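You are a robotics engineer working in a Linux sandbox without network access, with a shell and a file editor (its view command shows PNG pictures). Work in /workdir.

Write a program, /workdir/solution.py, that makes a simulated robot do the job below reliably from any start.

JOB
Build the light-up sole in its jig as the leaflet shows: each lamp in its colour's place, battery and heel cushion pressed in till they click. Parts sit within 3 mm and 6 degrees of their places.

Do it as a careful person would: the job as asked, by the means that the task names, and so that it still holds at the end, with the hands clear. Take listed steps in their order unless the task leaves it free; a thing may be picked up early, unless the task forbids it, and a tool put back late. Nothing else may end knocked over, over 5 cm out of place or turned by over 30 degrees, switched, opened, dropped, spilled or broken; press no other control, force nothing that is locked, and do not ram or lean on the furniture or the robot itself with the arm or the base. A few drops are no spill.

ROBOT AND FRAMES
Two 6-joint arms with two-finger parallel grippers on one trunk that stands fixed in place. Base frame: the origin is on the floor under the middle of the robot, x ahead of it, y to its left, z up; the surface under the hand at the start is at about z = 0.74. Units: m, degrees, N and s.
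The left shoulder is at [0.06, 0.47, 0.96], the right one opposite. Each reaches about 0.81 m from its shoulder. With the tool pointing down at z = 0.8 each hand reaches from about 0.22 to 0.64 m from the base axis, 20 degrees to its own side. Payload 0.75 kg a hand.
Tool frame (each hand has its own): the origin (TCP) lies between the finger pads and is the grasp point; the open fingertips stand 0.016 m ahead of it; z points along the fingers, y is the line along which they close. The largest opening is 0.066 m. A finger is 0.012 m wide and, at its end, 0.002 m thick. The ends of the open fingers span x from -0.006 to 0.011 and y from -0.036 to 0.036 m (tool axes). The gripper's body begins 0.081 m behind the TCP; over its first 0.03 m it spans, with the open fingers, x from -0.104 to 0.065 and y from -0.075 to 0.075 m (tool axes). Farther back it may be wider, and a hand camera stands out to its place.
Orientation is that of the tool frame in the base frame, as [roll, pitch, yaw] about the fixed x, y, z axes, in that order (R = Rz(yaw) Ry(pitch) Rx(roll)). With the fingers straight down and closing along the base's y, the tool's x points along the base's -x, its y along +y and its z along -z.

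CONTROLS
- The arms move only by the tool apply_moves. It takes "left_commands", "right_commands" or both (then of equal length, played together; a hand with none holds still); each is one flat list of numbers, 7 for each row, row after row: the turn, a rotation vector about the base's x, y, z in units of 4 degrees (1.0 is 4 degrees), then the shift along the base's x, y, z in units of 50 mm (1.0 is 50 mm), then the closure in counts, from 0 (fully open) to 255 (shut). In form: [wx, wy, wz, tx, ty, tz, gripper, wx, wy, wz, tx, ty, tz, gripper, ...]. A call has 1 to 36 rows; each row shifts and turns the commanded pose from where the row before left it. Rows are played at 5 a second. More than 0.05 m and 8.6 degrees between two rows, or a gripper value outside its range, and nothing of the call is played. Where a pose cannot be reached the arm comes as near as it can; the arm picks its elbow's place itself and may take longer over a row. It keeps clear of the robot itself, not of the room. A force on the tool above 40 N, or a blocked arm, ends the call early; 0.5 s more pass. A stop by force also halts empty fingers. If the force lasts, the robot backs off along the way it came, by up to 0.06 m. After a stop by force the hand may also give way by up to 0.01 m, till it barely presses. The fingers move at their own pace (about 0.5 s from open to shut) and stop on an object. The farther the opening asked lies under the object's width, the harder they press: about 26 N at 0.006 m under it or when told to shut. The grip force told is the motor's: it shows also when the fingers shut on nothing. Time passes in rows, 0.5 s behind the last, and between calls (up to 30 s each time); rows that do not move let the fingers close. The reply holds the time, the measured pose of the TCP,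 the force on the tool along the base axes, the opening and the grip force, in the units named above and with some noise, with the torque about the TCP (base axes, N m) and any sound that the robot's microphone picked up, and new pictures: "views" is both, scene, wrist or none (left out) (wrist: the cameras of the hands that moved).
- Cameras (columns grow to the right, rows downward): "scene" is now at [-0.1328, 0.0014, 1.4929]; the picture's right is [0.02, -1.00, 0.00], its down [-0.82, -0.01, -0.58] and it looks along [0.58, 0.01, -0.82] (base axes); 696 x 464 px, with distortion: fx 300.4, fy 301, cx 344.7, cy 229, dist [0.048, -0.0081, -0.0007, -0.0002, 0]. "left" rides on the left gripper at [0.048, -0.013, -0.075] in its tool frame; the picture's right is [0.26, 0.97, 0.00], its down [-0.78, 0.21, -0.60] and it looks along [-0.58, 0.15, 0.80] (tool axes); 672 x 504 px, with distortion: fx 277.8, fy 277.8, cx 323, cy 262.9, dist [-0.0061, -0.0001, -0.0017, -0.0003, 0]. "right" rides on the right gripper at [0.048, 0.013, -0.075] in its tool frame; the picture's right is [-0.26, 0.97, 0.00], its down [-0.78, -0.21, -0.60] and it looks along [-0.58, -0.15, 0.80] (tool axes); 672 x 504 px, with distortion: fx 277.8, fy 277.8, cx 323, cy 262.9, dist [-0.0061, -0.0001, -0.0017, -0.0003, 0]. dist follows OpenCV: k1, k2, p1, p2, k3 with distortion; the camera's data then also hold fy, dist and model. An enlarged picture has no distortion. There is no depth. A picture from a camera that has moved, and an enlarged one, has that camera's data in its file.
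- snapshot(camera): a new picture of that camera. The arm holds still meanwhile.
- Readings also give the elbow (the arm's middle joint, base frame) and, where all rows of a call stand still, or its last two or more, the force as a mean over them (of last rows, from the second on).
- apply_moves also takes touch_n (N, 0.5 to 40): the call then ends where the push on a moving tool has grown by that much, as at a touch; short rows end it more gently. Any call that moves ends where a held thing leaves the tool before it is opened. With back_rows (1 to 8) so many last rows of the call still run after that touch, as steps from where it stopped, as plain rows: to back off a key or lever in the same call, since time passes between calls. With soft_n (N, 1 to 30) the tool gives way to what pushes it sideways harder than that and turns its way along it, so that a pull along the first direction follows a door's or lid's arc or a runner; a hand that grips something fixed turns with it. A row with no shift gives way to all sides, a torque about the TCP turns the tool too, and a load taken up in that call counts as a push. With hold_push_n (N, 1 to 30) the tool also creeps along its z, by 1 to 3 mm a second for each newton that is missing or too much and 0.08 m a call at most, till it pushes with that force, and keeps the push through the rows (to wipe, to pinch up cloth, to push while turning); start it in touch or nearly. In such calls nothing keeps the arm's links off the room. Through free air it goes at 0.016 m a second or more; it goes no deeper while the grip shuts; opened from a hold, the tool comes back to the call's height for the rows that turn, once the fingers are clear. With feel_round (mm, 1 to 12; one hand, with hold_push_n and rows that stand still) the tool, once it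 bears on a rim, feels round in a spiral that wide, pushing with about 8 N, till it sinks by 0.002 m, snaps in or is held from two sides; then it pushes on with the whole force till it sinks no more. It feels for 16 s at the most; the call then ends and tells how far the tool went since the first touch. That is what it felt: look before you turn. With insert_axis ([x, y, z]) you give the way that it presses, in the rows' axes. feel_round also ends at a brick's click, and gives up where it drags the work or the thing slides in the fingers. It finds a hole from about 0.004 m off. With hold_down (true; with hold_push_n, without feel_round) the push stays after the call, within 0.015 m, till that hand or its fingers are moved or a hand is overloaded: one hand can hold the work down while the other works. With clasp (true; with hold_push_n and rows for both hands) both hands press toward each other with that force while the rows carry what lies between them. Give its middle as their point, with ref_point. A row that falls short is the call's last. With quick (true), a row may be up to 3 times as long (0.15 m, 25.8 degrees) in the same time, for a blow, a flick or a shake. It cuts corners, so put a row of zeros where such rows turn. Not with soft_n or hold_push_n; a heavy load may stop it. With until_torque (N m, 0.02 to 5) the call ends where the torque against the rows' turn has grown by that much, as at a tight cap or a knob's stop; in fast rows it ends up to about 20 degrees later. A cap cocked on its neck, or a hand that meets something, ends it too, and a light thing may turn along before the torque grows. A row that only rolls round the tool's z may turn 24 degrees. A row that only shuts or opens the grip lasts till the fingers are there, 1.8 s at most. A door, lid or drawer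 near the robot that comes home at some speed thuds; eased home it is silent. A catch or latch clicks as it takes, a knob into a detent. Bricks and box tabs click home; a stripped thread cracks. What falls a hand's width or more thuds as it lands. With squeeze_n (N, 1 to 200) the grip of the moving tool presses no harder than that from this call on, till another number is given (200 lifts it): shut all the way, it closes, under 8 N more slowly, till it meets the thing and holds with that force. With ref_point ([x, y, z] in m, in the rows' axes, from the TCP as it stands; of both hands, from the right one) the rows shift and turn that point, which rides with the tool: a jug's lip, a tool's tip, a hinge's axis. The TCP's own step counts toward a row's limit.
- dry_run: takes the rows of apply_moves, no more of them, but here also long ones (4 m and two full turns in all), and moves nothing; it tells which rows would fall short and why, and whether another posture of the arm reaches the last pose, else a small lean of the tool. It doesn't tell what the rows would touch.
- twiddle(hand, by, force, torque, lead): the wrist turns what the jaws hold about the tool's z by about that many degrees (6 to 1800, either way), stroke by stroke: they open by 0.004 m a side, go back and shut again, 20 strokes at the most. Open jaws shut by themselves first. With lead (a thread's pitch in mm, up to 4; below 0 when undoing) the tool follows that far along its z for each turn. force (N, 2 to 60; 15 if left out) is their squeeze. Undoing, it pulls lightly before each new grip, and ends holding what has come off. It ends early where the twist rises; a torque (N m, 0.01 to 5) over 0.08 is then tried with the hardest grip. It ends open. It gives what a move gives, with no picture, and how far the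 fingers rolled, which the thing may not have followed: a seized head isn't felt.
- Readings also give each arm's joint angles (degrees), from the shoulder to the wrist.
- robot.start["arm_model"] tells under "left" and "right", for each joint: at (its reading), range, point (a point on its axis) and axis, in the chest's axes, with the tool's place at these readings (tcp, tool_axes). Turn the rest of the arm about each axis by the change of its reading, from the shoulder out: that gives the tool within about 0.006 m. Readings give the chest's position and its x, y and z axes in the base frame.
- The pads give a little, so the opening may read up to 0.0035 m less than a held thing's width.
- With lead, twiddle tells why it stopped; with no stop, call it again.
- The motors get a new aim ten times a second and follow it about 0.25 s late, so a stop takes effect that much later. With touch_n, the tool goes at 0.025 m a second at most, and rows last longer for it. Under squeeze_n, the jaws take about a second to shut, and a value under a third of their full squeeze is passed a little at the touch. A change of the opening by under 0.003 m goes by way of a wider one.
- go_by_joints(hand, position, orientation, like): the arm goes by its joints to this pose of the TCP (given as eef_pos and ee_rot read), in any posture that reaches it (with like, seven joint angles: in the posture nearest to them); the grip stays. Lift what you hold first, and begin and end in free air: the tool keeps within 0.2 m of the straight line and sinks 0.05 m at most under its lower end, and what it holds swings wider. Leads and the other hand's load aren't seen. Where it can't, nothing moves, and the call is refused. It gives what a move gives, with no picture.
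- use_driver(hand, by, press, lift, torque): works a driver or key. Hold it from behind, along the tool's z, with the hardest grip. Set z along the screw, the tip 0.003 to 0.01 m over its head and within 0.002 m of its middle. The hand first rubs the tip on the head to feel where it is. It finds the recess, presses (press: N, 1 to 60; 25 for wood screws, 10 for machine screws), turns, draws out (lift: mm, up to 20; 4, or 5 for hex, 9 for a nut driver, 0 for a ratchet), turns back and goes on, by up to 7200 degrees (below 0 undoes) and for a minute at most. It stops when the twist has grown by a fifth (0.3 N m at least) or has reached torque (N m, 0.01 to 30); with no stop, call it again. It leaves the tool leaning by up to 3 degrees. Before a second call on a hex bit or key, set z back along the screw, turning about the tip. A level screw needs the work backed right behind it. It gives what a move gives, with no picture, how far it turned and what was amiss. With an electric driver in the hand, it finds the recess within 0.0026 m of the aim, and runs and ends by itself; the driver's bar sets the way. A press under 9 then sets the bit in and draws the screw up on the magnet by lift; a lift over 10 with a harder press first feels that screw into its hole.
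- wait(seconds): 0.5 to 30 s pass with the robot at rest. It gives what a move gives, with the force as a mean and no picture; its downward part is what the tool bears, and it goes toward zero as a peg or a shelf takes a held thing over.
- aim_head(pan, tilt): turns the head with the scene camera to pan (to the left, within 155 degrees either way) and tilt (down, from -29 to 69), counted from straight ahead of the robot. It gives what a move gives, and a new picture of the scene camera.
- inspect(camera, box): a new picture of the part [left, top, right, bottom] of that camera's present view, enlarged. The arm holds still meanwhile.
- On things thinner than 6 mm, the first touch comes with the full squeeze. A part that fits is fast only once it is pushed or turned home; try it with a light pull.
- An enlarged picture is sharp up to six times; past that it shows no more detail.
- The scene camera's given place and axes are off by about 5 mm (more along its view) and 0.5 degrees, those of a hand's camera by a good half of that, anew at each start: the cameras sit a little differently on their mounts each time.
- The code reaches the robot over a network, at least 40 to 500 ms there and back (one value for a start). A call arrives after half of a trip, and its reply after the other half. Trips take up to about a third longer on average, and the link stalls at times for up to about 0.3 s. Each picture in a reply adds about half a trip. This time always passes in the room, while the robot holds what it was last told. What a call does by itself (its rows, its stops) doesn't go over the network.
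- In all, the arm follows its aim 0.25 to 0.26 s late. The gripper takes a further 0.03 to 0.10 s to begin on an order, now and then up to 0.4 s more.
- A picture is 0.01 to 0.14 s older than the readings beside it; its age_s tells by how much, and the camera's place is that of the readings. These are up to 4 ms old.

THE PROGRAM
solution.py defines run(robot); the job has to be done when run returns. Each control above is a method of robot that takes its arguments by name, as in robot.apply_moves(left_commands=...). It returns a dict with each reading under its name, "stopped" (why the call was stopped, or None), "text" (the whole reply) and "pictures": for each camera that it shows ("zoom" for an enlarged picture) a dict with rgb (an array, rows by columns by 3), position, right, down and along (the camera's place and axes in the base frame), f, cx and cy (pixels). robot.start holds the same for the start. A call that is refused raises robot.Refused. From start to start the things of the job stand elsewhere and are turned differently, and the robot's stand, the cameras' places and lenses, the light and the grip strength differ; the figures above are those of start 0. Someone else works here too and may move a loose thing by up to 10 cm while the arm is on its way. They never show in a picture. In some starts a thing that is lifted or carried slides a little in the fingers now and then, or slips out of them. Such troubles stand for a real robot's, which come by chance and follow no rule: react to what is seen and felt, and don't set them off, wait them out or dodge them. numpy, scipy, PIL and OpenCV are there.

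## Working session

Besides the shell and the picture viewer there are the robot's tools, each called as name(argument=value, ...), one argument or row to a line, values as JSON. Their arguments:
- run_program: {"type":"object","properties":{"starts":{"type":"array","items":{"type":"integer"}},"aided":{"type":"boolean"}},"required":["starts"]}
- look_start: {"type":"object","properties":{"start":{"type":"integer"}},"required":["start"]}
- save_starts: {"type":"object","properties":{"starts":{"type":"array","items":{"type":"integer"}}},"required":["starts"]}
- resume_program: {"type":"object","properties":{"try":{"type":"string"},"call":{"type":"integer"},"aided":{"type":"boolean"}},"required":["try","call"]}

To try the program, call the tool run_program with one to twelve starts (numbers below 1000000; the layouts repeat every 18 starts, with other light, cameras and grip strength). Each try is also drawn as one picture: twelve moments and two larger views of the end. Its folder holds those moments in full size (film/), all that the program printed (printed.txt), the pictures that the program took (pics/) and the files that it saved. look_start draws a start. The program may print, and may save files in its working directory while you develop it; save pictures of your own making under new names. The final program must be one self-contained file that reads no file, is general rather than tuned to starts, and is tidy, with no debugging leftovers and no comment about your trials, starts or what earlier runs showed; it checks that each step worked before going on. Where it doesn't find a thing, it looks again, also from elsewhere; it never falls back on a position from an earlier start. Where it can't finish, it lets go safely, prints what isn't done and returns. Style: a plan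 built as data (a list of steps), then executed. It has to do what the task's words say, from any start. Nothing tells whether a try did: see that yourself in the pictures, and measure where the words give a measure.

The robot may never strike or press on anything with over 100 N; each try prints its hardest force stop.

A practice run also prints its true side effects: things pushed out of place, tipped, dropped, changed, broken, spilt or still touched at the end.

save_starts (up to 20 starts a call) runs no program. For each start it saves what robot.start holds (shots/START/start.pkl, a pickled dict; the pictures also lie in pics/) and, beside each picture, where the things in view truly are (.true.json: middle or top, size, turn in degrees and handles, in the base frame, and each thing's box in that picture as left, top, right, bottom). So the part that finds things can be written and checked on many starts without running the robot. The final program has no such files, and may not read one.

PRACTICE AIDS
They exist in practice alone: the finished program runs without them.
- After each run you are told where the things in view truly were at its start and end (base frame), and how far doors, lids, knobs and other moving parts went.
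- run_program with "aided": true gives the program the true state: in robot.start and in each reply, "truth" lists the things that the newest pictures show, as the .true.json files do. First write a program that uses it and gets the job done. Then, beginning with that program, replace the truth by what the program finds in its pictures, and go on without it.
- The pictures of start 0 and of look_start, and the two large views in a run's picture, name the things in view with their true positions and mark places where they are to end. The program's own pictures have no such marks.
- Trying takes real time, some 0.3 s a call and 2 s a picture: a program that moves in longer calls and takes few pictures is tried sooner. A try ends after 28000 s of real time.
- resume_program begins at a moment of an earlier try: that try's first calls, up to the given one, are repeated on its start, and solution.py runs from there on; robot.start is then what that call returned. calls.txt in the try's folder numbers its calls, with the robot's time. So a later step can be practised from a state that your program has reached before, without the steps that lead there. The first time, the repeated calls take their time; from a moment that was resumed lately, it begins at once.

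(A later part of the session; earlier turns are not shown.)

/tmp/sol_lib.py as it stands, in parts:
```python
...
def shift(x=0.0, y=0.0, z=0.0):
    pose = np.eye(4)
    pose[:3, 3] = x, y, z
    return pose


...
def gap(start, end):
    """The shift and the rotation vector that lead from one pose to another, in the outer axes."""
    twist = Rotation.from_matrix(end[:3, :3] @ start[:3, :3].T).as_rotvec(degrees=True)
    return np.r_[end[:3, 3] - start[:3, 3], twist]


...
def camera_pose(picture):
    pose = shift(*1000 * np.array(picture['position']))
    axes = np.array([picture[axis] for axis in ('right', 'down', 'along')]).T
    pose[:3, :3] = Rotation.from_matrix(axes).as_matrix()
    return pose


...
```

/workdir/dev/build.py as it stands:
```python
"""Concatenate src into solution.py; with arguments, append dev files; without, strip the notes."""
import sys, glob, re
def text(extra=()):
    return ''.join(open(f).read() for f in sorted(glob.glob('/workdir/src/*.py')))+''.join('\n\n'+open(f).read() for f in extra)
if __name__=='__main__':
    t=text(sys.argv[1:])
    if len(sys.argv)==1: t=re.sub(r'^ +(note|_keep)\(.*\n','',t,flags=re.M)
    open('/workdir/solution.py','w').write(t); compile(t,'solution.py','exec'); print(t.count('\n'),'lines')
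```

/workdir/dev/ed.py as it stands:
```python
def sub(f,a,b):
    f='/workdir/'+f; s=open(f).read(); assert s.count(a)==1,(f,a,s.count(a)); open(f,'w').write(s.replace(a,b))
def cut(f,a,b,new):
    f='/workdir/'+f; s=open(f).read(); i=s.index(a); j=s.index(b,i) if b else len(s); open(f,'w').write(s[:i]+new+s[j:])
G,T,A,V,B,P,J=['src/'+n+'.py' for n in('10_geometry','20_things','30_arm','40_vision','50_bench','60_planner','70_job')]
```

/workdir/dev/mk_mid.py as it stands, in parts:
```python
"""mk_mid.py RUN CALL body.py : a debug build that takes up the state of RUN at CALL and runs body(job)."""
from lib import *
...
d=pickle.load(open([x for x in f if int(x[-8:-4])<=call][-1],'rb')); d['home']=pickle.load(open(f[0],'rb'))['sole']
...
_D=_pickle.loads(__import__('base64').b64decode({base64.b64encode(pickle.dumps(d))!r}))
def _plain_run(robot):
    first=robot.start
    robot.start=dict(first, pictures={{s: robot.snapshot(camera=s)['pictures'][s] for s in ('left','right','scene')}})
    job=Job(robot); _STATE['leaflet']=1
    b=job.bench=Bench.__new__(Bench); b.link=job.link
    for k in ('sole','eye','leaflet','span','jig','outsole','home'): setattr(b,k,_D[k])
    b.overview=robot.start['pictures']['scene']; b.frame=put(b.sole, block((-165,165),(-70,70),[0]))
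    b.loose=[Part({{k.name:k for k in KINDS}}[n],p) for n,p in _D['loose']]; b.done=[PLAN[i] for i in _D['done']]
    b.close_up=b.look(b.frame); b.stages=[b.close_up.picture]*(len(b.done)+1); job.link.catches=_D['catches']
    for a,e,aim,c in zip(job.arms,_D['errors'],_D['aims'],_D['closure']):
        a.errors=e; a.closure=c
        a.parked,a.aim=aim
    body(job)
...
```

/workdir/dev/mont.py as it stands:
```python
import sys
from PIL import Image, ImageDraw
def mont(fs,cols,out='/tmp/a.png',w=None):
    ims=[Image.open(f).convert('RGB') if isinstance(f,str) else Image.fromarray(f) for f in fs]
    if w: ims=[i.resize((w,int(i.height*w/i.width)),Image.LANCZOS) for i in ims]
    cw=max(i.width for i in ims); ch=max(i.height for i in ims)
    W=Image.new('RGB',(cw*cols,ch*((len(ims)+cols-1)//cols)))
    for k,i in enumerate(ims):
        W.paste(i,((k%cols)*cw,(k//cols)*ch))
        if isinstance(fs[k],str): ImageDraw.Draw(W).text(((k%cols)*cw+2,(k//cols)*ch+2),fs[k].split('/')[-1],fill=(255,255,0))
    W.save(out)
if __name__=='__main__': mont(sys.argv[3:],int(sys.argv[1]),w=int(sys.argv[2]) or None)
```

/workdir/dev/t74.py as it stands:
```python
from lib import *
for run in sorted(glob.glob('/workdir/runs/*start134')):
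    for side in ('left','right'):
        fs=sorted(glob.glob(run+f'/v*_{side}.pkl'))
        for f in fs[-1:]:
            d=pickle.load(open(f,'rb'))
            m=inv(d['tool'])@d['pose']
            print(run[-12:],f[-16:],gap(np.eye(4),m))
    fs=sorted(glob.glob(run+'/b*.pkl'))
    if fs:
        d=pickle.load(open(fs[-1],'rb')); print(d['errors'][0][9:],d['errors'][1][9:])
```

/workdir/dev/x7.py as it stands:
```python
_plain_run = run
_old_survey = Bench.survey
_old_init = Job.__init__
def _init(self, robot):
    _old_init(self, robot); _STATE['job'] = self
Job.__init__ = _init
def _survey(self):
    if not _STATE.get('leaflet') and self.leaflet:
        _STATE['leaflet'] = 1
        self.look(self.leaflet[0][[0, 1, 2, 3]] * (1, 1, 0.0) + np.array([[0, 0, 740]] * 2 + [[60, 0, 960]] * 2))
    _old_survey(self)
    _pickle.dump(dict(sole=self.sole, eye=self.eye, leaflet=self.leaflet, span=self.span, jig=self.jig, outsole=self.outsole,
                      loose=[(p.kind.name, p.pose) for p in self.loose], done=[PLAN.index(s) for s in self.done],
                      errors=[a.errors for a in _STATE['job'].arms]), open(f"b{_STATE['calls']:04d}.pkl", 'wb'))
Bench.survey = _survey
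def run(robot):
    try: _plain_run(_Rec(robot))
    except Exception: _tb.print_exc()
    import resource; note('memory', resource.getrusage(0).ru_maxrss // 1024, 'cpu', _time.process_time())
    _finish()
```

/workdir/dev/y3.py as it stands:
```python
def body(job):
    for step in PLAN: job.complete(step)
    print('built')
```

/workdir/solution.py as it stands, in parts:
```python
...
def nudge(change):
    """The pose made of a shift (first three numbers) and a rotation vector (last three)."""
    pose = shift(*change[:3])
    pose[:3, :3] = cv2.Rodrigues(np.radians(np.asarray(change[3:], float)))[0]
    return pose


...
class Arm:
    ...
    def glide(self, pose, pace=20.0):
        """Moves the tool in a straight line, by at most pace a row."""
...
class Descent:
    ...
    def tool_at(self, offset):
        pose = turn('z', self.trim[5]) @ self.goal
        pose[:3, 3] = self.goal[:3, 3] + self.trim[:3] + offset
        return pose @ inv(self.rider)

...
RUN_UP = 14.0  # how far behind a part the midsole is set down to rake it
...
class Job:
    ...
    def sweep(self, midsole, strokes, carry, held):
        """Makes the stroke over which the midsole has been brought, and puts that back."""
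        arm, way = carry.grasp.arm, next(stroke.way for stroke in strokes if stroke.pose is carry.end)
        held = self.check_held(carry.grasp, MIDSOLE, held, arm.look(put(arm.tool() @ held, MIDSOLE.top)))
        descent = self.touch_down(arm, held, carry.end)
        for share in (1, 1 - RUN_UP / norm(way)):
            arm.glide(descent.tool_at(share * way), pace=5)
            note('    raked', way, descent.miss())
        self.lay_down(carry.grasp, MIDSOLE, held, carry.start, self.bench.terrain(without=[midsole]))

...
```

```bash
cd /workdir/dev; export OMP_NUM_THREADS=1; cp -r ../src /tmp/src_v10; python3 - <<'E'
from ed import *
sub(J,"""        for share in (1, 1 - RUN_UP / norm(way)):
            arm.glide(descent.tool_at(share * way), pace=5)
""","""        for offset in (way, way * (1 - RUN_UP / norm(way)) + (0, 0, 15)):
            arm.glide(descent.tool_at(offset), pace=5)
""")
s=open('mk_mid.py').read()
s=s.replace("""    robot.start=dict(first, pictures={{s: robot.snapshot(camera=s)['pictures'][s] for s in ('left','right','scene')}})
""","""    first=robot.wait(seconds=2)
    robot.start=dict(first, pictures={{s: robot.snapshot(camera=s)['pictures'][s] for s in ('left','right','scene')}})
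""")
open('mk_mid.py','w').write(s)
E
python3 mk_mid.py 044_start130 149 y3.py; tail -30 ../solution.py | cut -c1-200
```

```text
    _pickle.dump(dict(sole=self.sole, eye=self.eye, leaflet=self.leaflet, span=self.span, jig=self.jig, outsole=self.outsole,
                      loose=[(p.kind.name, p.pose) for p in self.loose], done=[PLAN.index(s) for s in self.done],
                      errors=[a.errors for a in _STATE['job'].arms]), open(f"b{_STATE['calls']:04d}.pkl", 'wb'))
Bench.survey = _survey
def run(robot):
    try: _plain_run(_Rec(robot))
    except Exception: _tb.print_exc()
    import resource; note('memory', resource.getrusage(0).ru_maxrss // 1024, 'cpu', _time.process_time())
    _finish()


def body(job):
    for step in PLAN: job.complete(step)
    print('built')

_D=_pickle.loads(__import__('base64').b64decode(b'gASVpS0AAAAAAAB9lCiMBHNvbGWUjBZudW1weS5fY29yZS5tdWx0aWFycmF5lIwMX3JlY29uc3RydWN0lJOUjAVudW1weZSMB25kYXJyYXmUk5RLAIWUQwFilIeUUpQoSwFLBEsEhpRoBYwFZHR5cG
def _plain_run(robot):
    first=robot.start
    first=robot.wait(seconds=2)
    robot.start=dict(first, pictures={s: robot.snapshot(camera=s)['pictures'][s] for s in ('left','right','scene')})
    job=Job(robot); _STATE['leaflet']=1
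    b=job.bench=Bench.__new__(Bench); b.link=job.link
    for k in ('sole','eye','leaflet','span','jig','outsole','home'): setattr(b,k,_D[k])
    b.overview=robot.start['pictures']['scene']; b.frame=put(b.sole, block((-165,165),(-70,70),[0]))
    b.loose=[Part({k.name:k for k in KINDS}[n],p) for n,p in _D['loose']]; b.done=[PLAN[i] for i in _D['done']]
    b.close_up=b.look(b.frame); b.stages=[b.close_up.picture]*(len(b.done)+1); job.link.catches=_D['catches']
    for a,e,aim,c in zip(job.arms,_D['errors'],_D['aims'],_D['closure']):
        a.errors=e; a.closure=c
        a.parked,a.aim=aim
    body(job)
```

resume_program(
  try="044_start130",
  call=149,
)

```text
start 130: the program ran to its end; ended at 1826 s after 796 calls; force stops 0; side effects: none; picture: runs/056_start130/film.png
truly, at the start (base frame, m): flasher module middle [0.599, 0.237, 0.745], turned 151.0 degrees; sole stiffener middle [0.362, 0.019, 0.747], turned -1.0 degrees; forefoot pad middle [0.707, 0.287, 0.747], turned 167.0 degrees; lamp capsule middle [0.448, -0.037, 0.747], turned 180.0 degrees; lamp capsule middle [0.39, -0.361, 0.747], turned -168.0 degrees; lamp capsule middle [0.33, -0.024, 0.747], turned 52.0 degrees; lamp capsule middle [0.433, -0.002, 0.747], turned 65.0 degrees; lamp capsule middle [0.454, -0.19, 0.747], turned 142.0 degrees; lamp capsule middle [0.379, -0.214, 0.747], turned -40.0 degrees; midsole middle [0.532, -0.341, 0.748], turned -84.0 degrees; flasher battery middle [0.398, 0.262, 0.745], turned -99.0 degrees; heel cushion middle [0.473, 0.243, 0.745], turned -49.0 degrees; outsole middle [0.555, -0.02, 0.755], turned -90.0 degrees
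truly, at the end (base frame, m): flasher module middle [0.554, 0.05, 0.761], turned 90.0 degrees; sole stiffener middle [0.553, -0.01, 0.763], turned 90.0 degrees; forefoot pad middle [0.556, -0.078, 0.763], turned 90.0 degrees; lamp capsule middle [0.581, -0.032, 0.763], turned 169.0 degrees; lamp capsule middle [0.39, -0.361, 0.747], turned -168.0 degrees; lamp capsule middle [0.33, -0.024, 0.747], turned 52.0 degrees; lamp capsule middle [0.577, 0.012, 0.763], turned 75.0 degrees; lamp capsule middle [0.454, -0.19, 0.747], turned 142.0 degrees; lamp capsule middle [0.43, -0.213, 0.747], turned -38.0 degrees; midsole middle [0.307, -0.2, 0.748], turned -90.0 degrees; flasher battery middle [0.554, 0.05, 0.766], turned -90.0 degrees; heel cushion middle [0.473, 0.243, 0.745], turned -49.0 degrees
Putting the red lamp back: the red lamp has slid in the fingers.
Putting the red lamp back: the red lamp has slid in the fingers.
Putting the red lamp back: the red lamp has slid in the fingers.
Putting the red lamp back: the red lamp has slid in the fingers.
Putting the red lamp back: the red lamp has slid in the fingers.
Putting the red lamp back: the red lamp has slid in the fingers.
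Putting the red lamp back: the red lamp has slid in the fingers.
Putting the green lamp back: the green lamp has slid in the fingers.
Putting the green lamp back: the green lamp has slid in the fingers.
Putting the green lamp back: the green lamp has slid in the fingers.
Putting the green lamp back: the green lamp has slid in the fingers.
Putting the green lamp back: the green lamp has slid in the fingers.
Putting the green lamp back: the green lamp has slid in the fingers.
Putting the green lamp back: the green lamp has slid in the fingers.
Putting the green lamp back: the green lamp has slid in the fingers.
Putting the green lamp back: the green lamp has slid in the fingers.
Putting the green lamp back: the green lamp has slid in the fingers.
Putting the green lamp back: the green lamp has slid in the fingers.
Putting the green lamp back: the green lamp has slid in the fingers.
Putting the green lamp back: the green lamp has slid in the fingers.
Putting the green lamp back: the green lamp has slid in the fingers.
Traceback (most recent call last):
  File "solution.py", line 1841, in run
    try: _plain_run(_Rec(robot))
         ~~~~~~~~~~^^^^^^^^^^^^^
  File "solution.py", line 1865, in _plain_run
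    body(job)
    ~~~~^^^^^
  File "solution.py", line 1848, in body
    for step in PLAN: job.complete(step)
                      ~~~~~~~~~~~~^^^^^^
  File "solution.py", line 1728, in complete
    self.advance()
    ~~~~~~~~~~~~^^
  File "solution.py", line 1757, in advance
    raise Setback(f'the {step.kind.name} is not in its place after {ATTEMPTS} attempts')
<run_path>.Setback: the green lamp is not in its place after 14 attempts
```

```bash
cd /workdir/dev; export OMP_NUM_THREADS=1; sed -i 's/start134/start130/' t74.py; python3 t74.py; grep -nE "PLAN|held|RAKE|raked|SETBACK|DONE|HEARD|STOP" ../runs/056_start130/notes.txt | cut -c1-170 | head -90
```

```text
044_start130 0/v0136_left.pkl [ 46.85 -10.1  -74.11 -31.17 -23.96  72.37]
044_start130 /v0118_right.pkl [ 46.62  11.54 -75.43 -25.59 -33.37 100.76]
[2.48 0.85 2.12 0.02 0.07 0.02] [ 0.82  2.02  0.79  0.13 -0.03 -0.02]
045_start130 0/v0140_left.pkl [ 47.28 -10.06 -74.1  -31.1  -23.92  72.42]
045_start130 /v0148_right.pkl [ 44.14  12.81 -75.42 -25.64 -33.26 100.81]
[2.48 0.85 2.12 0.02 0.07 0.02] [ 0.82  2.02  0.79  0.13 -0.03 -0.02]
054_start130 0/v0473_left.pkl [ 46.78 -10.11 -74.14 -31.15 -23.95  72.37]
054_start130 /v0406_right.pkl [ 46.62  11.54 -75.42 -25.56 -33.38 100.76]
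[2.45 0.92 2.13 0.04 0.06 0.02] [ 0.83  2.02  0.8   0.14 -0.06 -0.03]
056_start130 0/v0376_left.pkl [ 46.96 -10.24 -73.85 -31.1  -23.9   72.43]
056_start130 /v0784_right.pkl [ 44.28  12.83 -75.41 -25.64 -33.25 100.8 ]
[2.48 0.85 2.12 0.02 0.07 0.02] [ 0.82  2.02  0.79  0.13 -0.03 -0.02]
4:[8] RAKE forefoot pad [800.16 320.83] 583 (array([ 300., -190.]), -90.00000000000001, 0.0)
5:[8] PLAN midsole right False 10.16 58.5 tilt 25.0 12 66.0 [ 528.79 -330.49  740.  ] [ 31.16  52.26  69.17 -26.14  70.59 -56.55] [ 60.08  43.39  87.66 -15.33  70.68 -25.
12:[18] held 1.0 217 [ 0.08 -1.09  0.11 -0.03  0.09  0.59]
18:[30] RAKE forefoot pad [800.18 320.84] 583 (array([809.34, 395.14]), -27.444679649125124, 0.0)
19:[30] PLAN midsole left True 7.58 58.5 tilt 38.0 12 66.0 [ 302.49 -191.4   740.  ] [ 63.65  57.09  64.5   34.31  27.38 125.8 ] [  0.29  67.52  42.75  25.96  37.49 135.2
24:[37] held 1.0 219 [ 1.94  0.46  1.36 -0.39 -0.5  -0.49]
25:[41] held 0.92 200 [ 0.04 -0.01  0.18 -0.03 -0.23  0.07]
28:[45]     raked [-32.   -55.43   0.  ] [-31.51 -54.02   0.49   0.03  -0.14   0.11]
29:[46]     raked [-32.   -55.43   0.  ] [-26.29 -42.83  11.02   0.22   0.23  -0.17]
35:[59] PLAN forefoot pad left False 16.37 32.57 tilt 50.0 5.5 45.57 [777.21 281.55 740.  ] [ 16.67  69.16  43.91 -11.23  16.45  11.61] [ 65.65  60.43  62.41 -66.79  30.4
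40:[66] held 0.82 94 [ 6.15 -0.    0.04 -0.01  0.45 11.44]
46:[79] PLAN forefoot pad right True 0.94 30 tilt 25.0 8 43 [436.   -87.77 740.  ] [35.79 55.65 61.96 23.35 70.45 63.55] [ 32.12  61.94  45.59  22.02  60.38 110.54]
57:[93] held 0.78 73 [ 0.46 -1.38 -0.28  0.03  0.09 -1.58]
58:[97] held 0.98 91 [-0.02 -0.3  -0.13  0.01 -0.06  1.53]
72:[112] DONE forefoot pad
77:[115] PLAN battery left True 1.13 16 tilt 32.0 6 29 [393.66 271.74 740.  ] [ 15.82  31.55 116.87  51.79  40.18  52.31] [ 32.33  63.37  44.22  30.53  57.79 107.77]
87:[127] held 1.0 36 [ 0.22  0.    0.01 -0.01 -0.01  0.5 ]
88:[131] held 0.97 35 [-0.02 -0.   -0.    0.01  0.    0.13]
104:[149] HEARD snap
110:[156] DONE battery
116:[159] PLAN blue lamp left True 5.25 14 tilt 38.0 9.5 27 [430.61   8.3  740.  ] [ 60.4   49.08  81.5  -54.66  28.55 -97.46] [  49.08   65.19   43.69  -34.22   43.84 -1
122:[168] held 1.0 39 [-0.01 -0.05  0.01  0.02 -0.02  0.  ]
123:[172] held 1.0 28 [ 0.15  0.13 -0.01 -0.05 -0.03 -0.  ]
136:[184] DONE blue lamp
143:[187] PLAN red lamp right True 1.44 14 tilt 32.0 9.5 27 [444.62 -26.79 740.  ] [  55.38   46.09   84.95  -42.49   27.07 -114.18] [  46.45   65.14   41.59  -26.31   48
149:[196] held 0.21 9 [ 0.39 -0.   -0.    0.    0.    0.  ]
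150:[200] held 0.16 5 [ 0.82 -0.   -0.    0.    0.   -0.  ]
159:[212] PLAN red lamp right True 2.25 14 tilt 38.0 9.5 27 [447.47 -25.82 740.  ] [ 58.5   48.15  83.77 -57.8   32.82 -89.87] [  47.54   61.91   50.81  -36.56   39.93 -1
165:[220] held 0.14 4 [ 0.28 -0.01 -0.    0.01 -0.   -0.  ]
166:[224] held 0.17 5 [ 0.33 -0.02 -0.    0.01  0.    0.  ]
175:[236] PLAN red lamp right True 3.43 14 tilt 32.0 9.5 27 [450.34 -25.2  740.  ] [  54.94   46.78   83.48  -41.36   27.45 -115.79] [  46.45   65.14   41.59  -26.31   48
181:[244] held 0.16 7 [ 0.67  0.   -0.   -0.    0.01 -0.  ]
182:[248] held 0.19 6 [ 0.7   0.02  0.01 -0.01  0.   -0.  ]
191:[260] PLAN red lamp right True 4.1 14 tilt 43.0 9.5 27 [453.53 -23.79 740.  ] [ 61.01  52.2   77.98 -62.15  42.46 -77.83] [  50.29   65.11   46.71  -47.33   46.23 -10
199:[270] held 0.18 5 [-0.32 -0.02 -0.    0.01 -0.01 -0.  ]
200:[274] held 0.18 5 [-0.37 -0.02 -0.01  0.01  0.   -0.  ]
209:[286] PLAN red lamp right True 4.6 14 tilt 25.0 9.5 27 [455.19 -24.19 740.  ] [  51.51   47.76   78.39  -18.93   30.79 -148.07] [  42.39   66.49   36.39   -8.31   52.
215:[294] held 0.22 8 [ 0.59 -0.01 -0.    0.    0.    0.  ]
216:[298] held 0.17 9 [ 0.49 -0.02  0.    0.01  0.01  0.  ]
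225:[310] PLAN red lamp right True 5.03 14 tilt 32.0 7 27 [458.2  -22.88 740.  ] [  54.36   47.46   81.41  -39.51   28.27 -118.32] [  46.45   65.03   41.61  -26.28   48.4
231:[318] held 0.16 7 [ 0.93 -0.01  0.    0.   -0.   -0.  ]
232:[322] held 0.16 5 [ 1.27 -0.    0.    0.    0.   -0.  ]
241:[334] PLAN red lamp right True 5.24 14 tilt 38.0 9.5 27 [460.55 -21.5  740.  ] [ 57.49  49.76  80.27 -55.51  33.3  -93.42] [  47.54   61.91   50.81  -36.56   39.93 -1
250:[345] held 0.18 5 [ 0.02 -0.02 -0.    0.01 -0.   -0.  ]
251:[349] held 0.18 5 [ 0.   -0.02 -0.    0.01  0.01 -0.  ]
260:[361] PLAN red lamp left True 5.8 14 tilt 43.0 9.5 27 [463.15 -20.94 740.  ] [ 59.92  55.64  70.28 -57.89  30.33 -96.97] [  48.16   66.86   42.92  -25.3    30.08 -146
268:[372] held 1.0 29 [-0.17 -0.07  0.02  0.02 -0.06  0.  ]
269:[376] held 1.0 28 [-0.04  0.08 -0.02 -0.03  0.02  0.  ]
285:[390] DONE red lamp
293:[393] PLAN green lamp right True 1.77 14 tilt 25.0 9.5 27 [ 376.19 -203.65  740.  ] [ 51.74  30.19 115.84 -47.56  33.43 -72.25] [  43.01   64.47   40.48  -21.86   56.
301:[403] held 0.3 11 [ 0.72 -0.05 -0.01  0.02 -0.    0.  ]
302:[407] held 0.26 12 [ 0.6  -0.01 -0.    0.   -0.    0.  ]
312:[419] PLAN green lamp right True 2.82 14 tilt 32.0 9.5 27 [ 379.8  -204.33  740.  ] [ 54.67  31.66 116.9  -60.07  36.22 -58.33] [  44.58   60.4    51.25  -31.71   47.
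321:[430] held 0.27 9 [ 0.02  0.06  0.02 -0.02 -0.    0.  ]
322:[434] held 0.15 5 [ 0.21 -0.02 -0.    0.01 -0.    0.  ]
332:[446] PLAN green lamp right True 3.76 14 tilt 25.0 9.5 27 [ 383.36 -203.64  740.  ] [ 50.89  30.69 114.75 -47.14  33.51 -73.61] [  43.01   64.47   40.48  -21.86   56.
343:[460] held 0.22 8 [-0.01 -0.02 -0.    0.01  0.01 -0.  ]
344:[464] held 0.22 10 [-0.24 -0.01 -0.    0.   -0.   -0.  ]
354:[476] PLAN green lamp right True 4.81 14 tilt 32.0 9.5 27 [ 388.22 -203.17  740.  ] [ 53.72  32.27 115.48 -59.61  36.23 -59.91] [  44.58   60.4    51.25  -31.71   47.
363:[487] held 0.12 5 [-0.02 -0.01 -0.    0.    0.01 -0.  ]
364:[491] held 0.15 5 [ 0.07 -0.02 -0.    0.01  0.   -0.  ]
374:[503] PLAN green lamp right True 5.39 14 tilt 25.0 7 27 [ 391.64 -204.02  740.  ] [ 48.82  29.29 116.97 -50.46  28.   -81.4 ] [  43.01   64.37   40.49  -21.84   57.07
381:[512] held 0.23 9 [ 0.34 -0.01 -0.01  0.    0.    0.  ]
382:[516] held 0.29 14 [ 0.58 -0.02 -0.01  0.   -0.    0.  ]
392:[528] PLAN green lamp right True 5.59 14 tilt 18.0 9.5 27 [ 395.07 -203.66  740.  ] [  45.4    29.98  113.18  -32.63   29.14 -101.13] [  40.56   68.79   29.91  -11.91
404:[543] held 0.16 5 [ 0.2 -0.  -0.   0.   0.   0. ]
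405:[547] held 0.07 2 [-0.13  0.01  0.   -0.01 -0.   -0.  ]
415:[559] PLAN green lamp right True 6.1 14 tilt 32.0 7 27 [ 399.57 -203.24  740.  ] [ 52.34  32.59 113.88 -58.79  36.3  -62.39] [  44.58   60.3    51.26  -31.67   47.54 
429:[576] held 0.14 6 [-0.24  0.   -0.   -0.   -0.   -0.  ]
430:[580] held 0.16 5 [-0.28 -0.01 -0.    0.    0.   -0.  ]
440:[592] PLAN green lamp right True 6.24 14 tilt 25.0 9.5 27 [ 403.39 -202.66  740.  ] [ 47.63  30.67 114.8  -49.56  28.04 -83.57] [  43.01   64.47   40.48  -21.86   56.
456:[612] held 0.31 11 [ 0.49 -0.03 -0.01  0.01 -0.    0.  ]
457:[616] held 0.28 10 [-0.08  0.07  0.01 -0.03  0.   -0.  ]
467:[628] PLAN green lamp right True 7.3 14 tilt 32.0 9.5 27 [ 407.03 -202.18  740.  ] [ 51.57  33.57 112.49 -58.68  36.16 -63.34] [  44.58   60.4    51.25  -31.71   47.4
474:[637] held 0.3 10 [-0.1   0.06  0.02 -0.02  0.   -0.  ]
475:[641] held 0.16 5 [ 0.11 -0.02 -0.    0.01  0.    0.  ]
485:[653] PLAN green lamp right True 7.33 14 tilt 18.0 7 27 [ 410.05 -201.44  740.  ] [  44.1    31.05  110.16  -30.84   30.45 -104.39] [  39.55   66.21   34.92   -8.7   
497:[668] held 0.16 5 [ 0.09 -0.01 -0.    0.    0.   -0.  ]
498:[672] held 0.19 6 [-0.28 -0.01 -0.    0.    0.    0.  ]
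508:[684] PLAN green lamp right True 7.86 14 tilt 25.0 7 27 [ 414.05 -202.19  740.  ] [ 46.51  31.13 112.96 -47.87  28.51 -86.54] [  43.01   64.37   40.49  -21.84   57.07
516:[694] held 0.24 9 [-0.34 -0.02 -0.01  0.01 -0.    0.  ]
517:[698] held 0.2 10 [-0.55 -0.01  0.    0.    0.01 -0.  ]
527:[710] PLAN green lamp right True 8.07 14 tilt 18.0 9.5 27 [ 418.26 -201.66  740.  ] [  43.27   32.11  108.67  -30.4    30.56 -105.66] [  40.57   68.79   29.91  -11.91
542:[729] held 0.16 5 [-0.2  -0.   -0.    0.   -0.01 -0.  ]
543:[733] held 0.1 3 [-0.07 -0.01 -0.    0.    0.01  0.  ]
553:[745] PLAN green lamp right True 8.58 14 tilt 32.0 7 27 [ 422.57 -201.38  740.  ] [ 49.89  34.33 109.92 -57.36  36.38 -66.71] [  44.58   60.3    51.26  -31.67   47.54
560:[754] held 0.27 9 [ 0.32  0.07  0.02 -0.02  0.01 -0.  ]
561:[758] held 0.15 5 [ 0.13 -0.01 -0.    0.    0.    0.  ]
571:[770] PLAN green lamp right True 8.66 14 tilt 38.0 9.5 27 [ 424.85 -201.88  740.  ] [ 52.89  38.59 105.17 -58.92  46.1  -55.15] [  45.9    58.39   57.85  -42.4    41.
579:[780] held 0.18 5 [-0.08 -0.02 -0.    0.01 -0.01 -0.  ]
```

View /workdir/runs/056_start130/film.png

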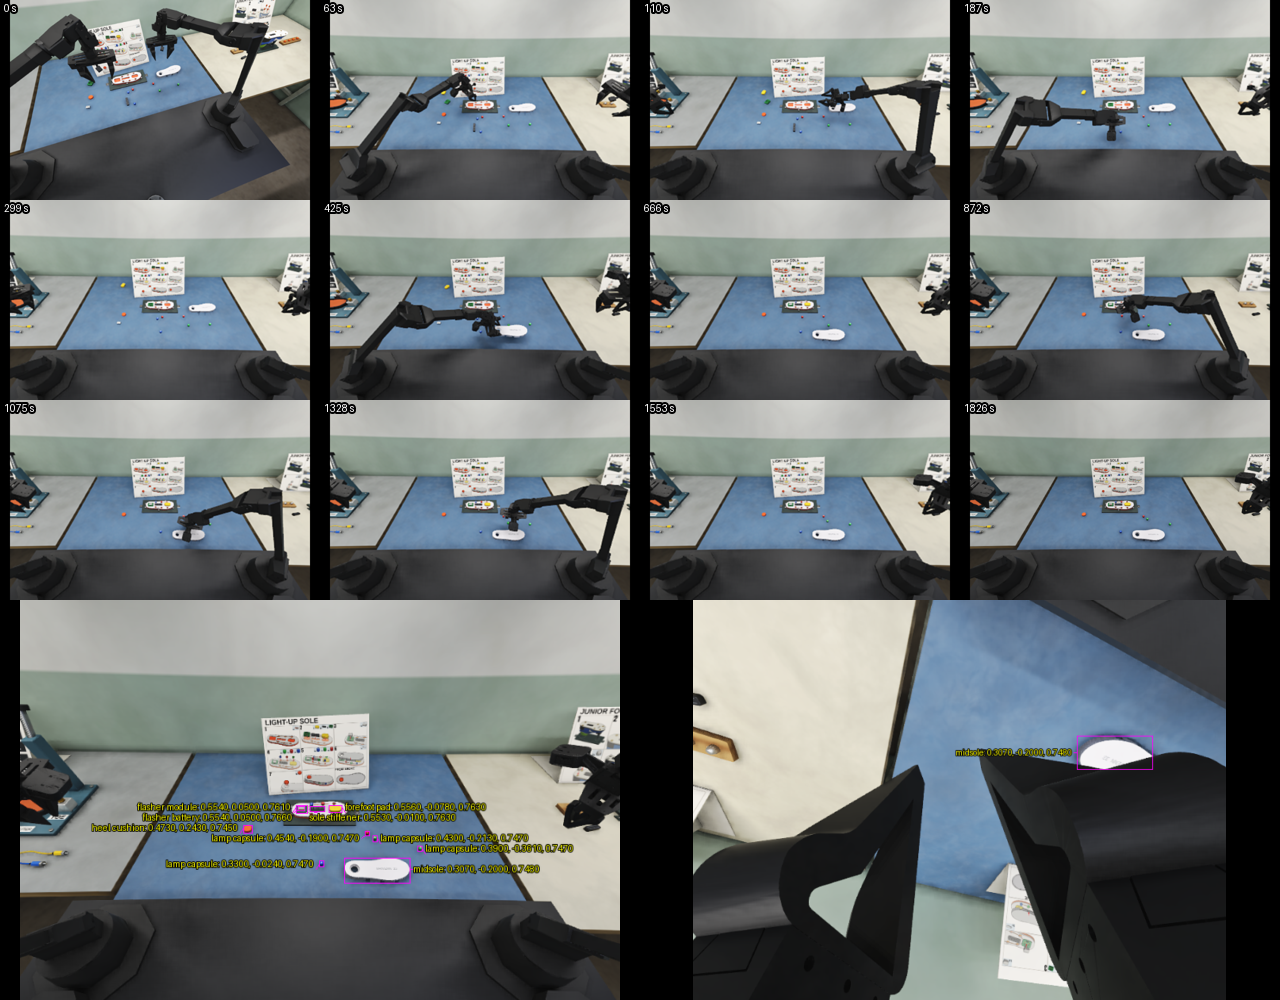

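```bash
cd /workdir/dev; export OMP_NUM_THREADS=1; ls ../runs/056_start130/pics | head; cat > t75.py <<'E'
from lib import *
def rp(r,side):
    p=shift(*1000*np.array(r[side+'_eef_pos'])); p[:3,:3]=Rotation.from_euler('xyz',r[side+'_ee_rot'],degrees=True).as_matrix(); return p
L=pickle.load(open('/workdir/runs/056_start130/log.pkl','rb'))
for n,name,k,r in L[:9]:
    print(n,name,{a:b for a,b in k.items() if 'commands' not in a}, r.get('t'), r.get('right_eef_pos'), r.get('right_ee_rot'), r.get('left_eef_pos'))
E
python3 t75.py; for f in $(ls ../runs/056_start130/pics/*.json | head -4); do echo $f; cat $f | tr -d ' \n' | cut -c1-420; echo; done
```

```text
1006_zoom.json
1006_zoom.png
1007_zoom.json
1007_zoom.png
1008_zoom.json
1008_zoom.png
180_zoom.json
180_zoom.png
182_left.json
182_left.png
1 wait {'seconds': 2} 303.9 [0.2561, -0.5623, 1.0611] [172.2, -1.7, 53.1] [0.2556, 0.5623, 1.0617]
2 snapshot {'camera': 'left'} None None None None
3 snapshot {'camera': 'right'} None None None None
4 snapshot {'camera': 'scene'} None None None None
5 inspect {'camera': 'scene', 'box': [289, 204, 405, 282]} None None None None
6 inspect {'camera': 'scene', 'box': [306, 165, 557, 332]} None None None None
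7 inspect {'camera': 'scene', 'box': [136, 163, 389, 331]} None None None None
8 inspect {'camera': 'scene', 'box': [289, 204, 405, 282]} None None None None
9 apply_moves {} 325.5 [0.5117, -0.3842, 0.9004] [-165.9, -14.7, -133.9] [0.2552, 0.5621, 1.0624]
../runs/056_start130/pics/1006_zoom.json
{"position":[-0.1231,-0.0001,1.5066],"right":[-0.0007,-1.0,0.0],"down":[-0.707,0.0005,-0.7073],"along":[0.7073,-0.0005,-0.707],"f":836.6,"cx":113.2,"cy":176.3,"age_s":0.117}

../runs/056_start130/pics/1007_zoom.json
{"position":[-0.1231,-0.0001,1.5066],"right":[-0.0007,-1.0,0.0],"down":[-0.707,0.0005,-0.7073],"along":[0.7073,-0.0005,-0.707],"f":831.4,"cx":568.4,"cy":180.7,"age_s":0.107}

../runs/056_start130/pics/1008_zoom.json
{"position":[-0.1231,-0.0001,1.5066],"right":[-0.0007,-1.0,0.0],"down":[-0.707,0.0005,-0.7073],"along":[0.7073,-0.0005,-0.707],"f":1784.1,"cx":334.2,"cy":147.3,"age_s":0.116}

../runs/056_start130/pics/180_zoom.json
{"position":[-0.1231,-0.0001,1.5066],"right":[-0.0007,-1.0,0.0],"down":[-0.707,0.0005,-0.7073],"along":[0.7073,-0.0005,-0.707],"f":1784.1,"cx":334.2,"cy":147.3,"age_s":0.121}
```

```bash
cd /workdir/dev; export OMP_NUM_THREADS=1; ls ../runs/056_start130/pics | sort -n | head -16 | tr '\n' ' '; echo; for f in 182_left 183_right; do cat ../runs/056_start130/pics/$f.json | tr -d ' \n' | cut -c1-420; echo; done; cat > t75.py <<'E'
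from lib import *
def rp(r,side):
    p=shift(*1000*np.array(r[side+'_eef_pos'])); p[:3,:3]=Rotation.from_euler('xyz',r[side+'_ee_rot'],degrees=True).as_matrix(); return p
L=pickle.load(open('/workdir/runs/056_start130/log.pkl','rb'))
r=L[0][3]
for side,f in (('left','182_left'),('right','183_right')):
    c=camera_pose(json.load(open(f'/workdir/runs/056_start130/pics/{f}.json')))
    print(side,gap(np.eye(4),inv(rp(r,side))@c))
st=pickle.load(open('/workdir/shots/0/start.pkl','rb'))
for side in ('left','right'): print(side,gap(np.eye(4),inv(rp(st,side))@camera_pose(st['pictures'][side])))
# how the parked arm's readings move from call to call
L=pickle.load(open('/workdir/runs/054_start130/log.pkl','rb'))
last=None
for n,name,k,r in L[100:190]:
    if 'right_eef_pos' in r: print(n,name,[a for a in k if 'commands' in a] or k.get('hand'),r['t'],r['right_eef_pos'],r['left_eef_pos'])
E
python3 t75.py | head -60
```

```text
180_zoom.json 180_zoom.png 182_left.json 182_left.png 183_right.json 183_right.png 184_scene.json 184_scene.png 185_zoom.json 185_zoom.png 186_zoom.json 186_zoom.png 187_zoom.json 187_zoom.png 188_zoom.json 188_zoom.png 
{"position":[0.21,0.524,1.1294],"right":[-0.6742,0.7373,-0.0432],"down":[0.5086,0.506,0.6966],"along":[0.5355,0.4477,-0.7161],"f":277.8,"cx":323.0,"cy":262.9,"fy":277.8,"dist":[-0.0061,-0.0001,-0.0017,-0.0003,0],"model":"radial","age_s":0.105}

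{"position":[0.2845,-0.5283,1.1383],"right":[0.6102,-0.7823,0.1247],"down":[-0.7031,-0.4623,0.5404],"along":[-0.3651,-0.4174,-0.8321],"f":277.8,"cx":323.0,"cy":262.9,"fy":277.8,"dist":[-0.0061,-0.0001,-0.0017,-0.0003,0],"model":"radial","age_s":0.124}

left [ 48.21 -13.14 -75.05 -31.07 -23.98  72.42]
right [ 46.51  12.57 -74.84 -25.76 -33.34 100.78]
left [ 48.4  -13.07 -75.23 -31.2  -23.91  72.41]
right [ 49.11  11.69 -74.93 -25.73 -33.23 100.83]
101 apply_moves ['right_commands'] 232.1 [0.2568, -0.5619, 1.0584] [0.2551, 0.5606, 1.063]
102 go_by_joints right 233.0 [0.2559, -0.5623, 1.0597] [0.2551, 0.5606, 1.063]
109 apply_moves ['left_commands'] 243.4 [0.256, -0.5627, 1.0612] [0.7064, 0.2791, 0.8141]
111 apply_moves ['left_commands'] 245.5 [0.256, -0.5627, 1.0614] [0.7074, 0.2856, 0.7807]
112 apply_moves ['left_commands'] 246.6 [0.256, -0.5627, 1.0615] [0.707, 0.2855, 0.7758]
113 apply_moves ['left_commands'] 248.2 [0.2559, -0.5627, 1.0616] [0.7063, 0.2845, 0.7671]
114 apply_moves ['left_commands'] 249.1 [0.2559, -0.5627, 1.0617] [0.7058, 0.2845, 0.7637]
115 apply_moves ['left_commands'] 250.6 [0.2557, -0.5626, 1.0618] [0.7071, 0.2843, 0.7633]
117 apply_moves ['left_commands'] 252.8 [0.2557, -0.5626, 1.0619] [0.7071, 0.2844, 0.8127]
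118 apply_moves ['left_commands'] 260.8 [0.2555, -0.5625, 1.0623] [0.351, 0.0401, 0.9192]
119 apply_moves ['left_commands'] 263.5 [0.2558, -0.5622, 1.0623] [0.3915, -0.0532, 0.8153]
120 apply_moves ['left_commands'] 265.4 [0.2558, -0.5622, 1.0624] [0.3916, -0.0522, 0.7727]
121 apply_moves ['left_commands'] 266.9 [0.2558, -0.5622, 1.0624] [0.3911, -0.0509, 0.7654]
122 apply_moves ['left_commands'] 268.4 [0.2557, -0.5622, 1.0625] [0.3917, -0.051, 0.762]
123 apply_moves ['left_commands'] 269.9 [0.2557, -0.5622, 1.0625] [0.3909, -0.0503, 0.7583]
124 apply_moves ['left_commands'] 271.8 [0.2557, -0.5621, 1.0626] [0.3913, -0.0498, 0.8124]
125 apply_moves ['left_commands'] 277.9 [0.2556, -0.5621, 1.0628] [0.2579, 0.5622, 1.0583]
126 go_by_joints left 278.8 [0.2556, -0.5621, 1.0628] [0.2568, 0.5622, 1.0609]
130 apply_moves ['right_commands'] 287.7 [0.3981, -0.0555, 0.8078] [0.2563, 0.562, 1.0619]
132 apply_moves ['right_commands'] 289.8 [0.3928, -0.0535, 0.7787] [0.2562, 0.562, 1.062]
133 apply_moves ['right_commands'] 291.3 [0.3928, -0.0537, 0.7755] [0.2562, 0.562, 1.0621]
134 apply_moves ['right_commands'] 293.4 [0.3926, -0.0536, 0.7639] [0.2562, 0.562, 1.0622]
135 apply_moves ['right_commands'] 294.7 [0.3925, -0.0537, 0.7617] [0.2561, 0.5619, 1.0622]
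136 apply_moves ['right_commands'] 295.8 [0.3925, -0.0535, 0.7601] [0.2561, 0.5619, 1.0623]
137 apply_moves ['right_commands'] 296.7 [0.3925, -0.0531, 0.76] [0.2561, 0.5619, 1.0623]
138 apply_moves ['right_commands'] 297.8 [0.392, -0.0532, 0.7587] [0.2561, 0.5619, 1.0623]
139 apply_moves ['right_commands'] 299.3 [0.3912, -0.0525, 0.7579] [0.2561, 0.5619, 1.0624]
141 apply_moves ['right_commands'] 301.5 [0.3924, -0.0539, 0.8115] [0.2561, 0.562, 1.0623]
142 apply_moves ['right_commands'] 305.4 [0.5552, -0.0848, 0.8112] [0.2562, 0.562, 1.0625]
143 apply_moves ['right_commands'] 307.1 [0.5554, -0.0828, 0.7908] [0.2562, 0.562, 1.0626]
145 apply_moves ['right_commands'] 308.8 [0.5561, -0.0827, 0.788] [0.2562, 0.5619, 1.0626]
146 apply_moves ['right_commands'] 310.1 [0.5546, -0.0828, 0.7845] [0.2563, 0.5619, 1.0627]
147 apply_moves ['right_commands'] 311.2 [0.554, -0.0823, 0.7837] [0.2563, 0.5619, 1.0627]
148 apply_moves ['right_commands'] 312.1 [0.5534, -0.0829, 0.7808] [0.2563, 0.5619, 1.0627]
149 apply_moves ['right_commands'] 313.0 [0.553, -0.0827, 0.7788] [0.2563, 0.5619, 1.0628]
150 apply_moves ['right_commands'] 314.9 [0.5536, -0.0827, 0.7748] [0.2563, 0.5619, 1.0628]
151 apply_moves ['right_commands'] 316.4 [0.5537, -0.0825, 0.7749] [0.2563, 0.5619, 1.0628]
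152 apply_moves ['right_commands'] 318.3 [0.5534, -0.0837, 0.8069] [0.2562, 0.5619, 1.0629]
153 apply_moves ['right_commands'] 324.8 [0.257, -0.5627, 1.0583] [0.2562, 0.5618, 1.063]
154 go_by_joints right 325.7 [0.2561, -0.5622, 1.0605] [0.2562, 0.5618, 1.063]
161 apply_moves ['left_commands'] 333.1 [0.2558, -0.5621, 1.061] [0.4034, 0.2697, 0.806]
163 apply_moves ['left_commands'] 335.1 [0.2555, -0.5621, 1.0612] [0.3984, 0.2708, 0.7733]
164 apply_moves ['left_commands'] 336.4 [0.2555, -0.5621, 1.0614] [0.3977, 0.2711, 0.77]
165 apply_moves ['left_commands'] 337.5 [0.2555, -0.5621, 1.0616] [0.3978, 0.2706, 0.7692]
166 apply_moves ['left_commands'] 338.6 [0.2555, -0.5621, 1.0617] [0.398, 0.2697, 0.7688]
167 apply_moves ['left_commands'] 339.7 [0.2558, -0.5621, 1.062] [0.3976, 0.2695, 0.7677]
168 apply_moves ['left_commands'] 341.2 [0.2558, -0.5621, 1.0621] [0.3973, 0.2695, 0.7746]
169 apply_moves ['left_commands'] 342.8 [0.2558, -0.562, 1.0623] [0.3952, 0.2696, 0.7689]
170 apply_moves ['left_commands'] 344.4 [0.2558, -0.562, 1.0624] [0.3946, 0.2702, 0.7601]
171 apply_moves ['left_commands'] 345.5 [0.2558, -0.562, 1.0625] [0.3937, 0.2708, 0.7576]
172 apply_moves ['left_commands'] 347.0 [0.2556, -0.562, 1.0626] [0.3938, 0.2718, 0.7571]
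174 apply_moves ['left_commands'] 349.3 [0.2556, -0.562, 1.0627] [0.3983, 0.2715, 0.8152]
175 apply_moves ['left_commands'] 354.8 [0.2555, -0.5619, 1.063] [0.5522, 0.0578, 0.8065]
176 apply_moves ['left_commands'] 356.3 [0.2555, -0.5619, 1.063] [0.5535, 0.0566, 0.7925]
178 apply_moves ['left_commands'] 357.8 [0.2555, -0.5619, 1.0631] [0.5529, 0.0573, 0.7895]
179 apply_moves ['left_commands'] 358.9 [0.2555, -0.5619, 1.0631] [0.5522, 0.0574, 0.7857]
```

```bash
cd /workdir/dev; export OMP_NUM_THREADS=1; python3 - <<'E'
s=open('mk_mid.py').read()
s=s.replace("st=pickle.load(open('/workdir/shots/0/start.pkl','rb'))\n","""d['mounts']=[]
for side,e in zip(('left','right'),d['errors']):
    v=pickle.load(open([x for x in sorted(glob.glob(f'/workdir/runs/{run}/v*_{side}.pkl')) if int(os.path.basename(x)[1:5])<=call][-1],'rb'))
    d['mounts'].append(inv(v['tool'])@v['pose']@inv(nudge(e[9:]))); print(gap(np.eye(4),d['mounts'][-1]))
""")
s=s.replace("    body(job)\n","    for a,m in zip(job.arms,_D['mounts']): a.mount=m\n    body(job)\n")
open('mk_mid.py','w').write(s)
E
python3 mk_mid.py 044_start130 149 y3.py; tail -5 ../solution.py | cut -c1-200
```

```text
[ 48.1  -13.   -75.31 -31.14 -24.04  72.36]
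[ 48.85  11.28 -74.86 -25.71 -33.46 100.73]
    for a,e,aim,c in zip(job.arms,_D['errors'],_D['aims'],_D['closure']):
        a.errors=e; a.closure=c
        a.parked,a.aim=aim
    for a,m in zip(job.arms,_D['mounts']): a.mount=m
    body(job)
```

resume_program(
  try="044_start130",
  call=149,
)

```text
start 130: the program ran to its end; ended at 1079 s after 423 calls; force stops 0; side effects: none; picture: runs/057_start130/film.png
truly, at the start (base frame, m): flasher module middle [0.599, 0.237, 0.745], turned 151.0 degrees; sole stiffener middle [0.362, 0.019, 0.747], turned -1.0 degrees; forefoot pad middle [0.707, 0.287, 0.747], turned 167.0 degrees; lamp capsule middle [0.448, -0.037, 0.747], turned 180.0 degrees; lamp capsule middle [0.39, -0.361, 0.747], turned -168.0 degrees; lamp capsule middle [0.33, -0.024, 0.747], turned 52.0 degrees; lamp capsule middle [0.433, -0.002, 0.747], turned 65.0 degrees; lamp capsule middle [0.454, -0.19, 0.747], turned 142.0 degrees; lamp capsule middle [0.379, -0.214, 0.747], turned -40.0 degrees; midsole middle [0.532, -0.341, 0.748], turned -84.0 degrees; flasher battery middle [0.398, 0.262, 0.745], turned -99.0 degrees; heel cushion middle [0.473, 0.243, 0.745], turned -49.0 degrees; outsole middle [0.555, -0.02, 0.755], turned -90.0 degrees
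truly, at the end (base frame, m): lamp capsule middle [0.523, -0.032, 0.763], turned -165.0 degrees; lamp capsule middle [0.525, -0.076, 0.763], turned 22.0 degrees; lamp capsule middle [0.529, 0.012, 0.763], turned 172.0 degrees; midsole middle [0.554, -0.02, 0.77], turned -90.0 degrees; heel cushion middle [0.555, 0.051, 0.78], turned -69.0 degrees
built
```

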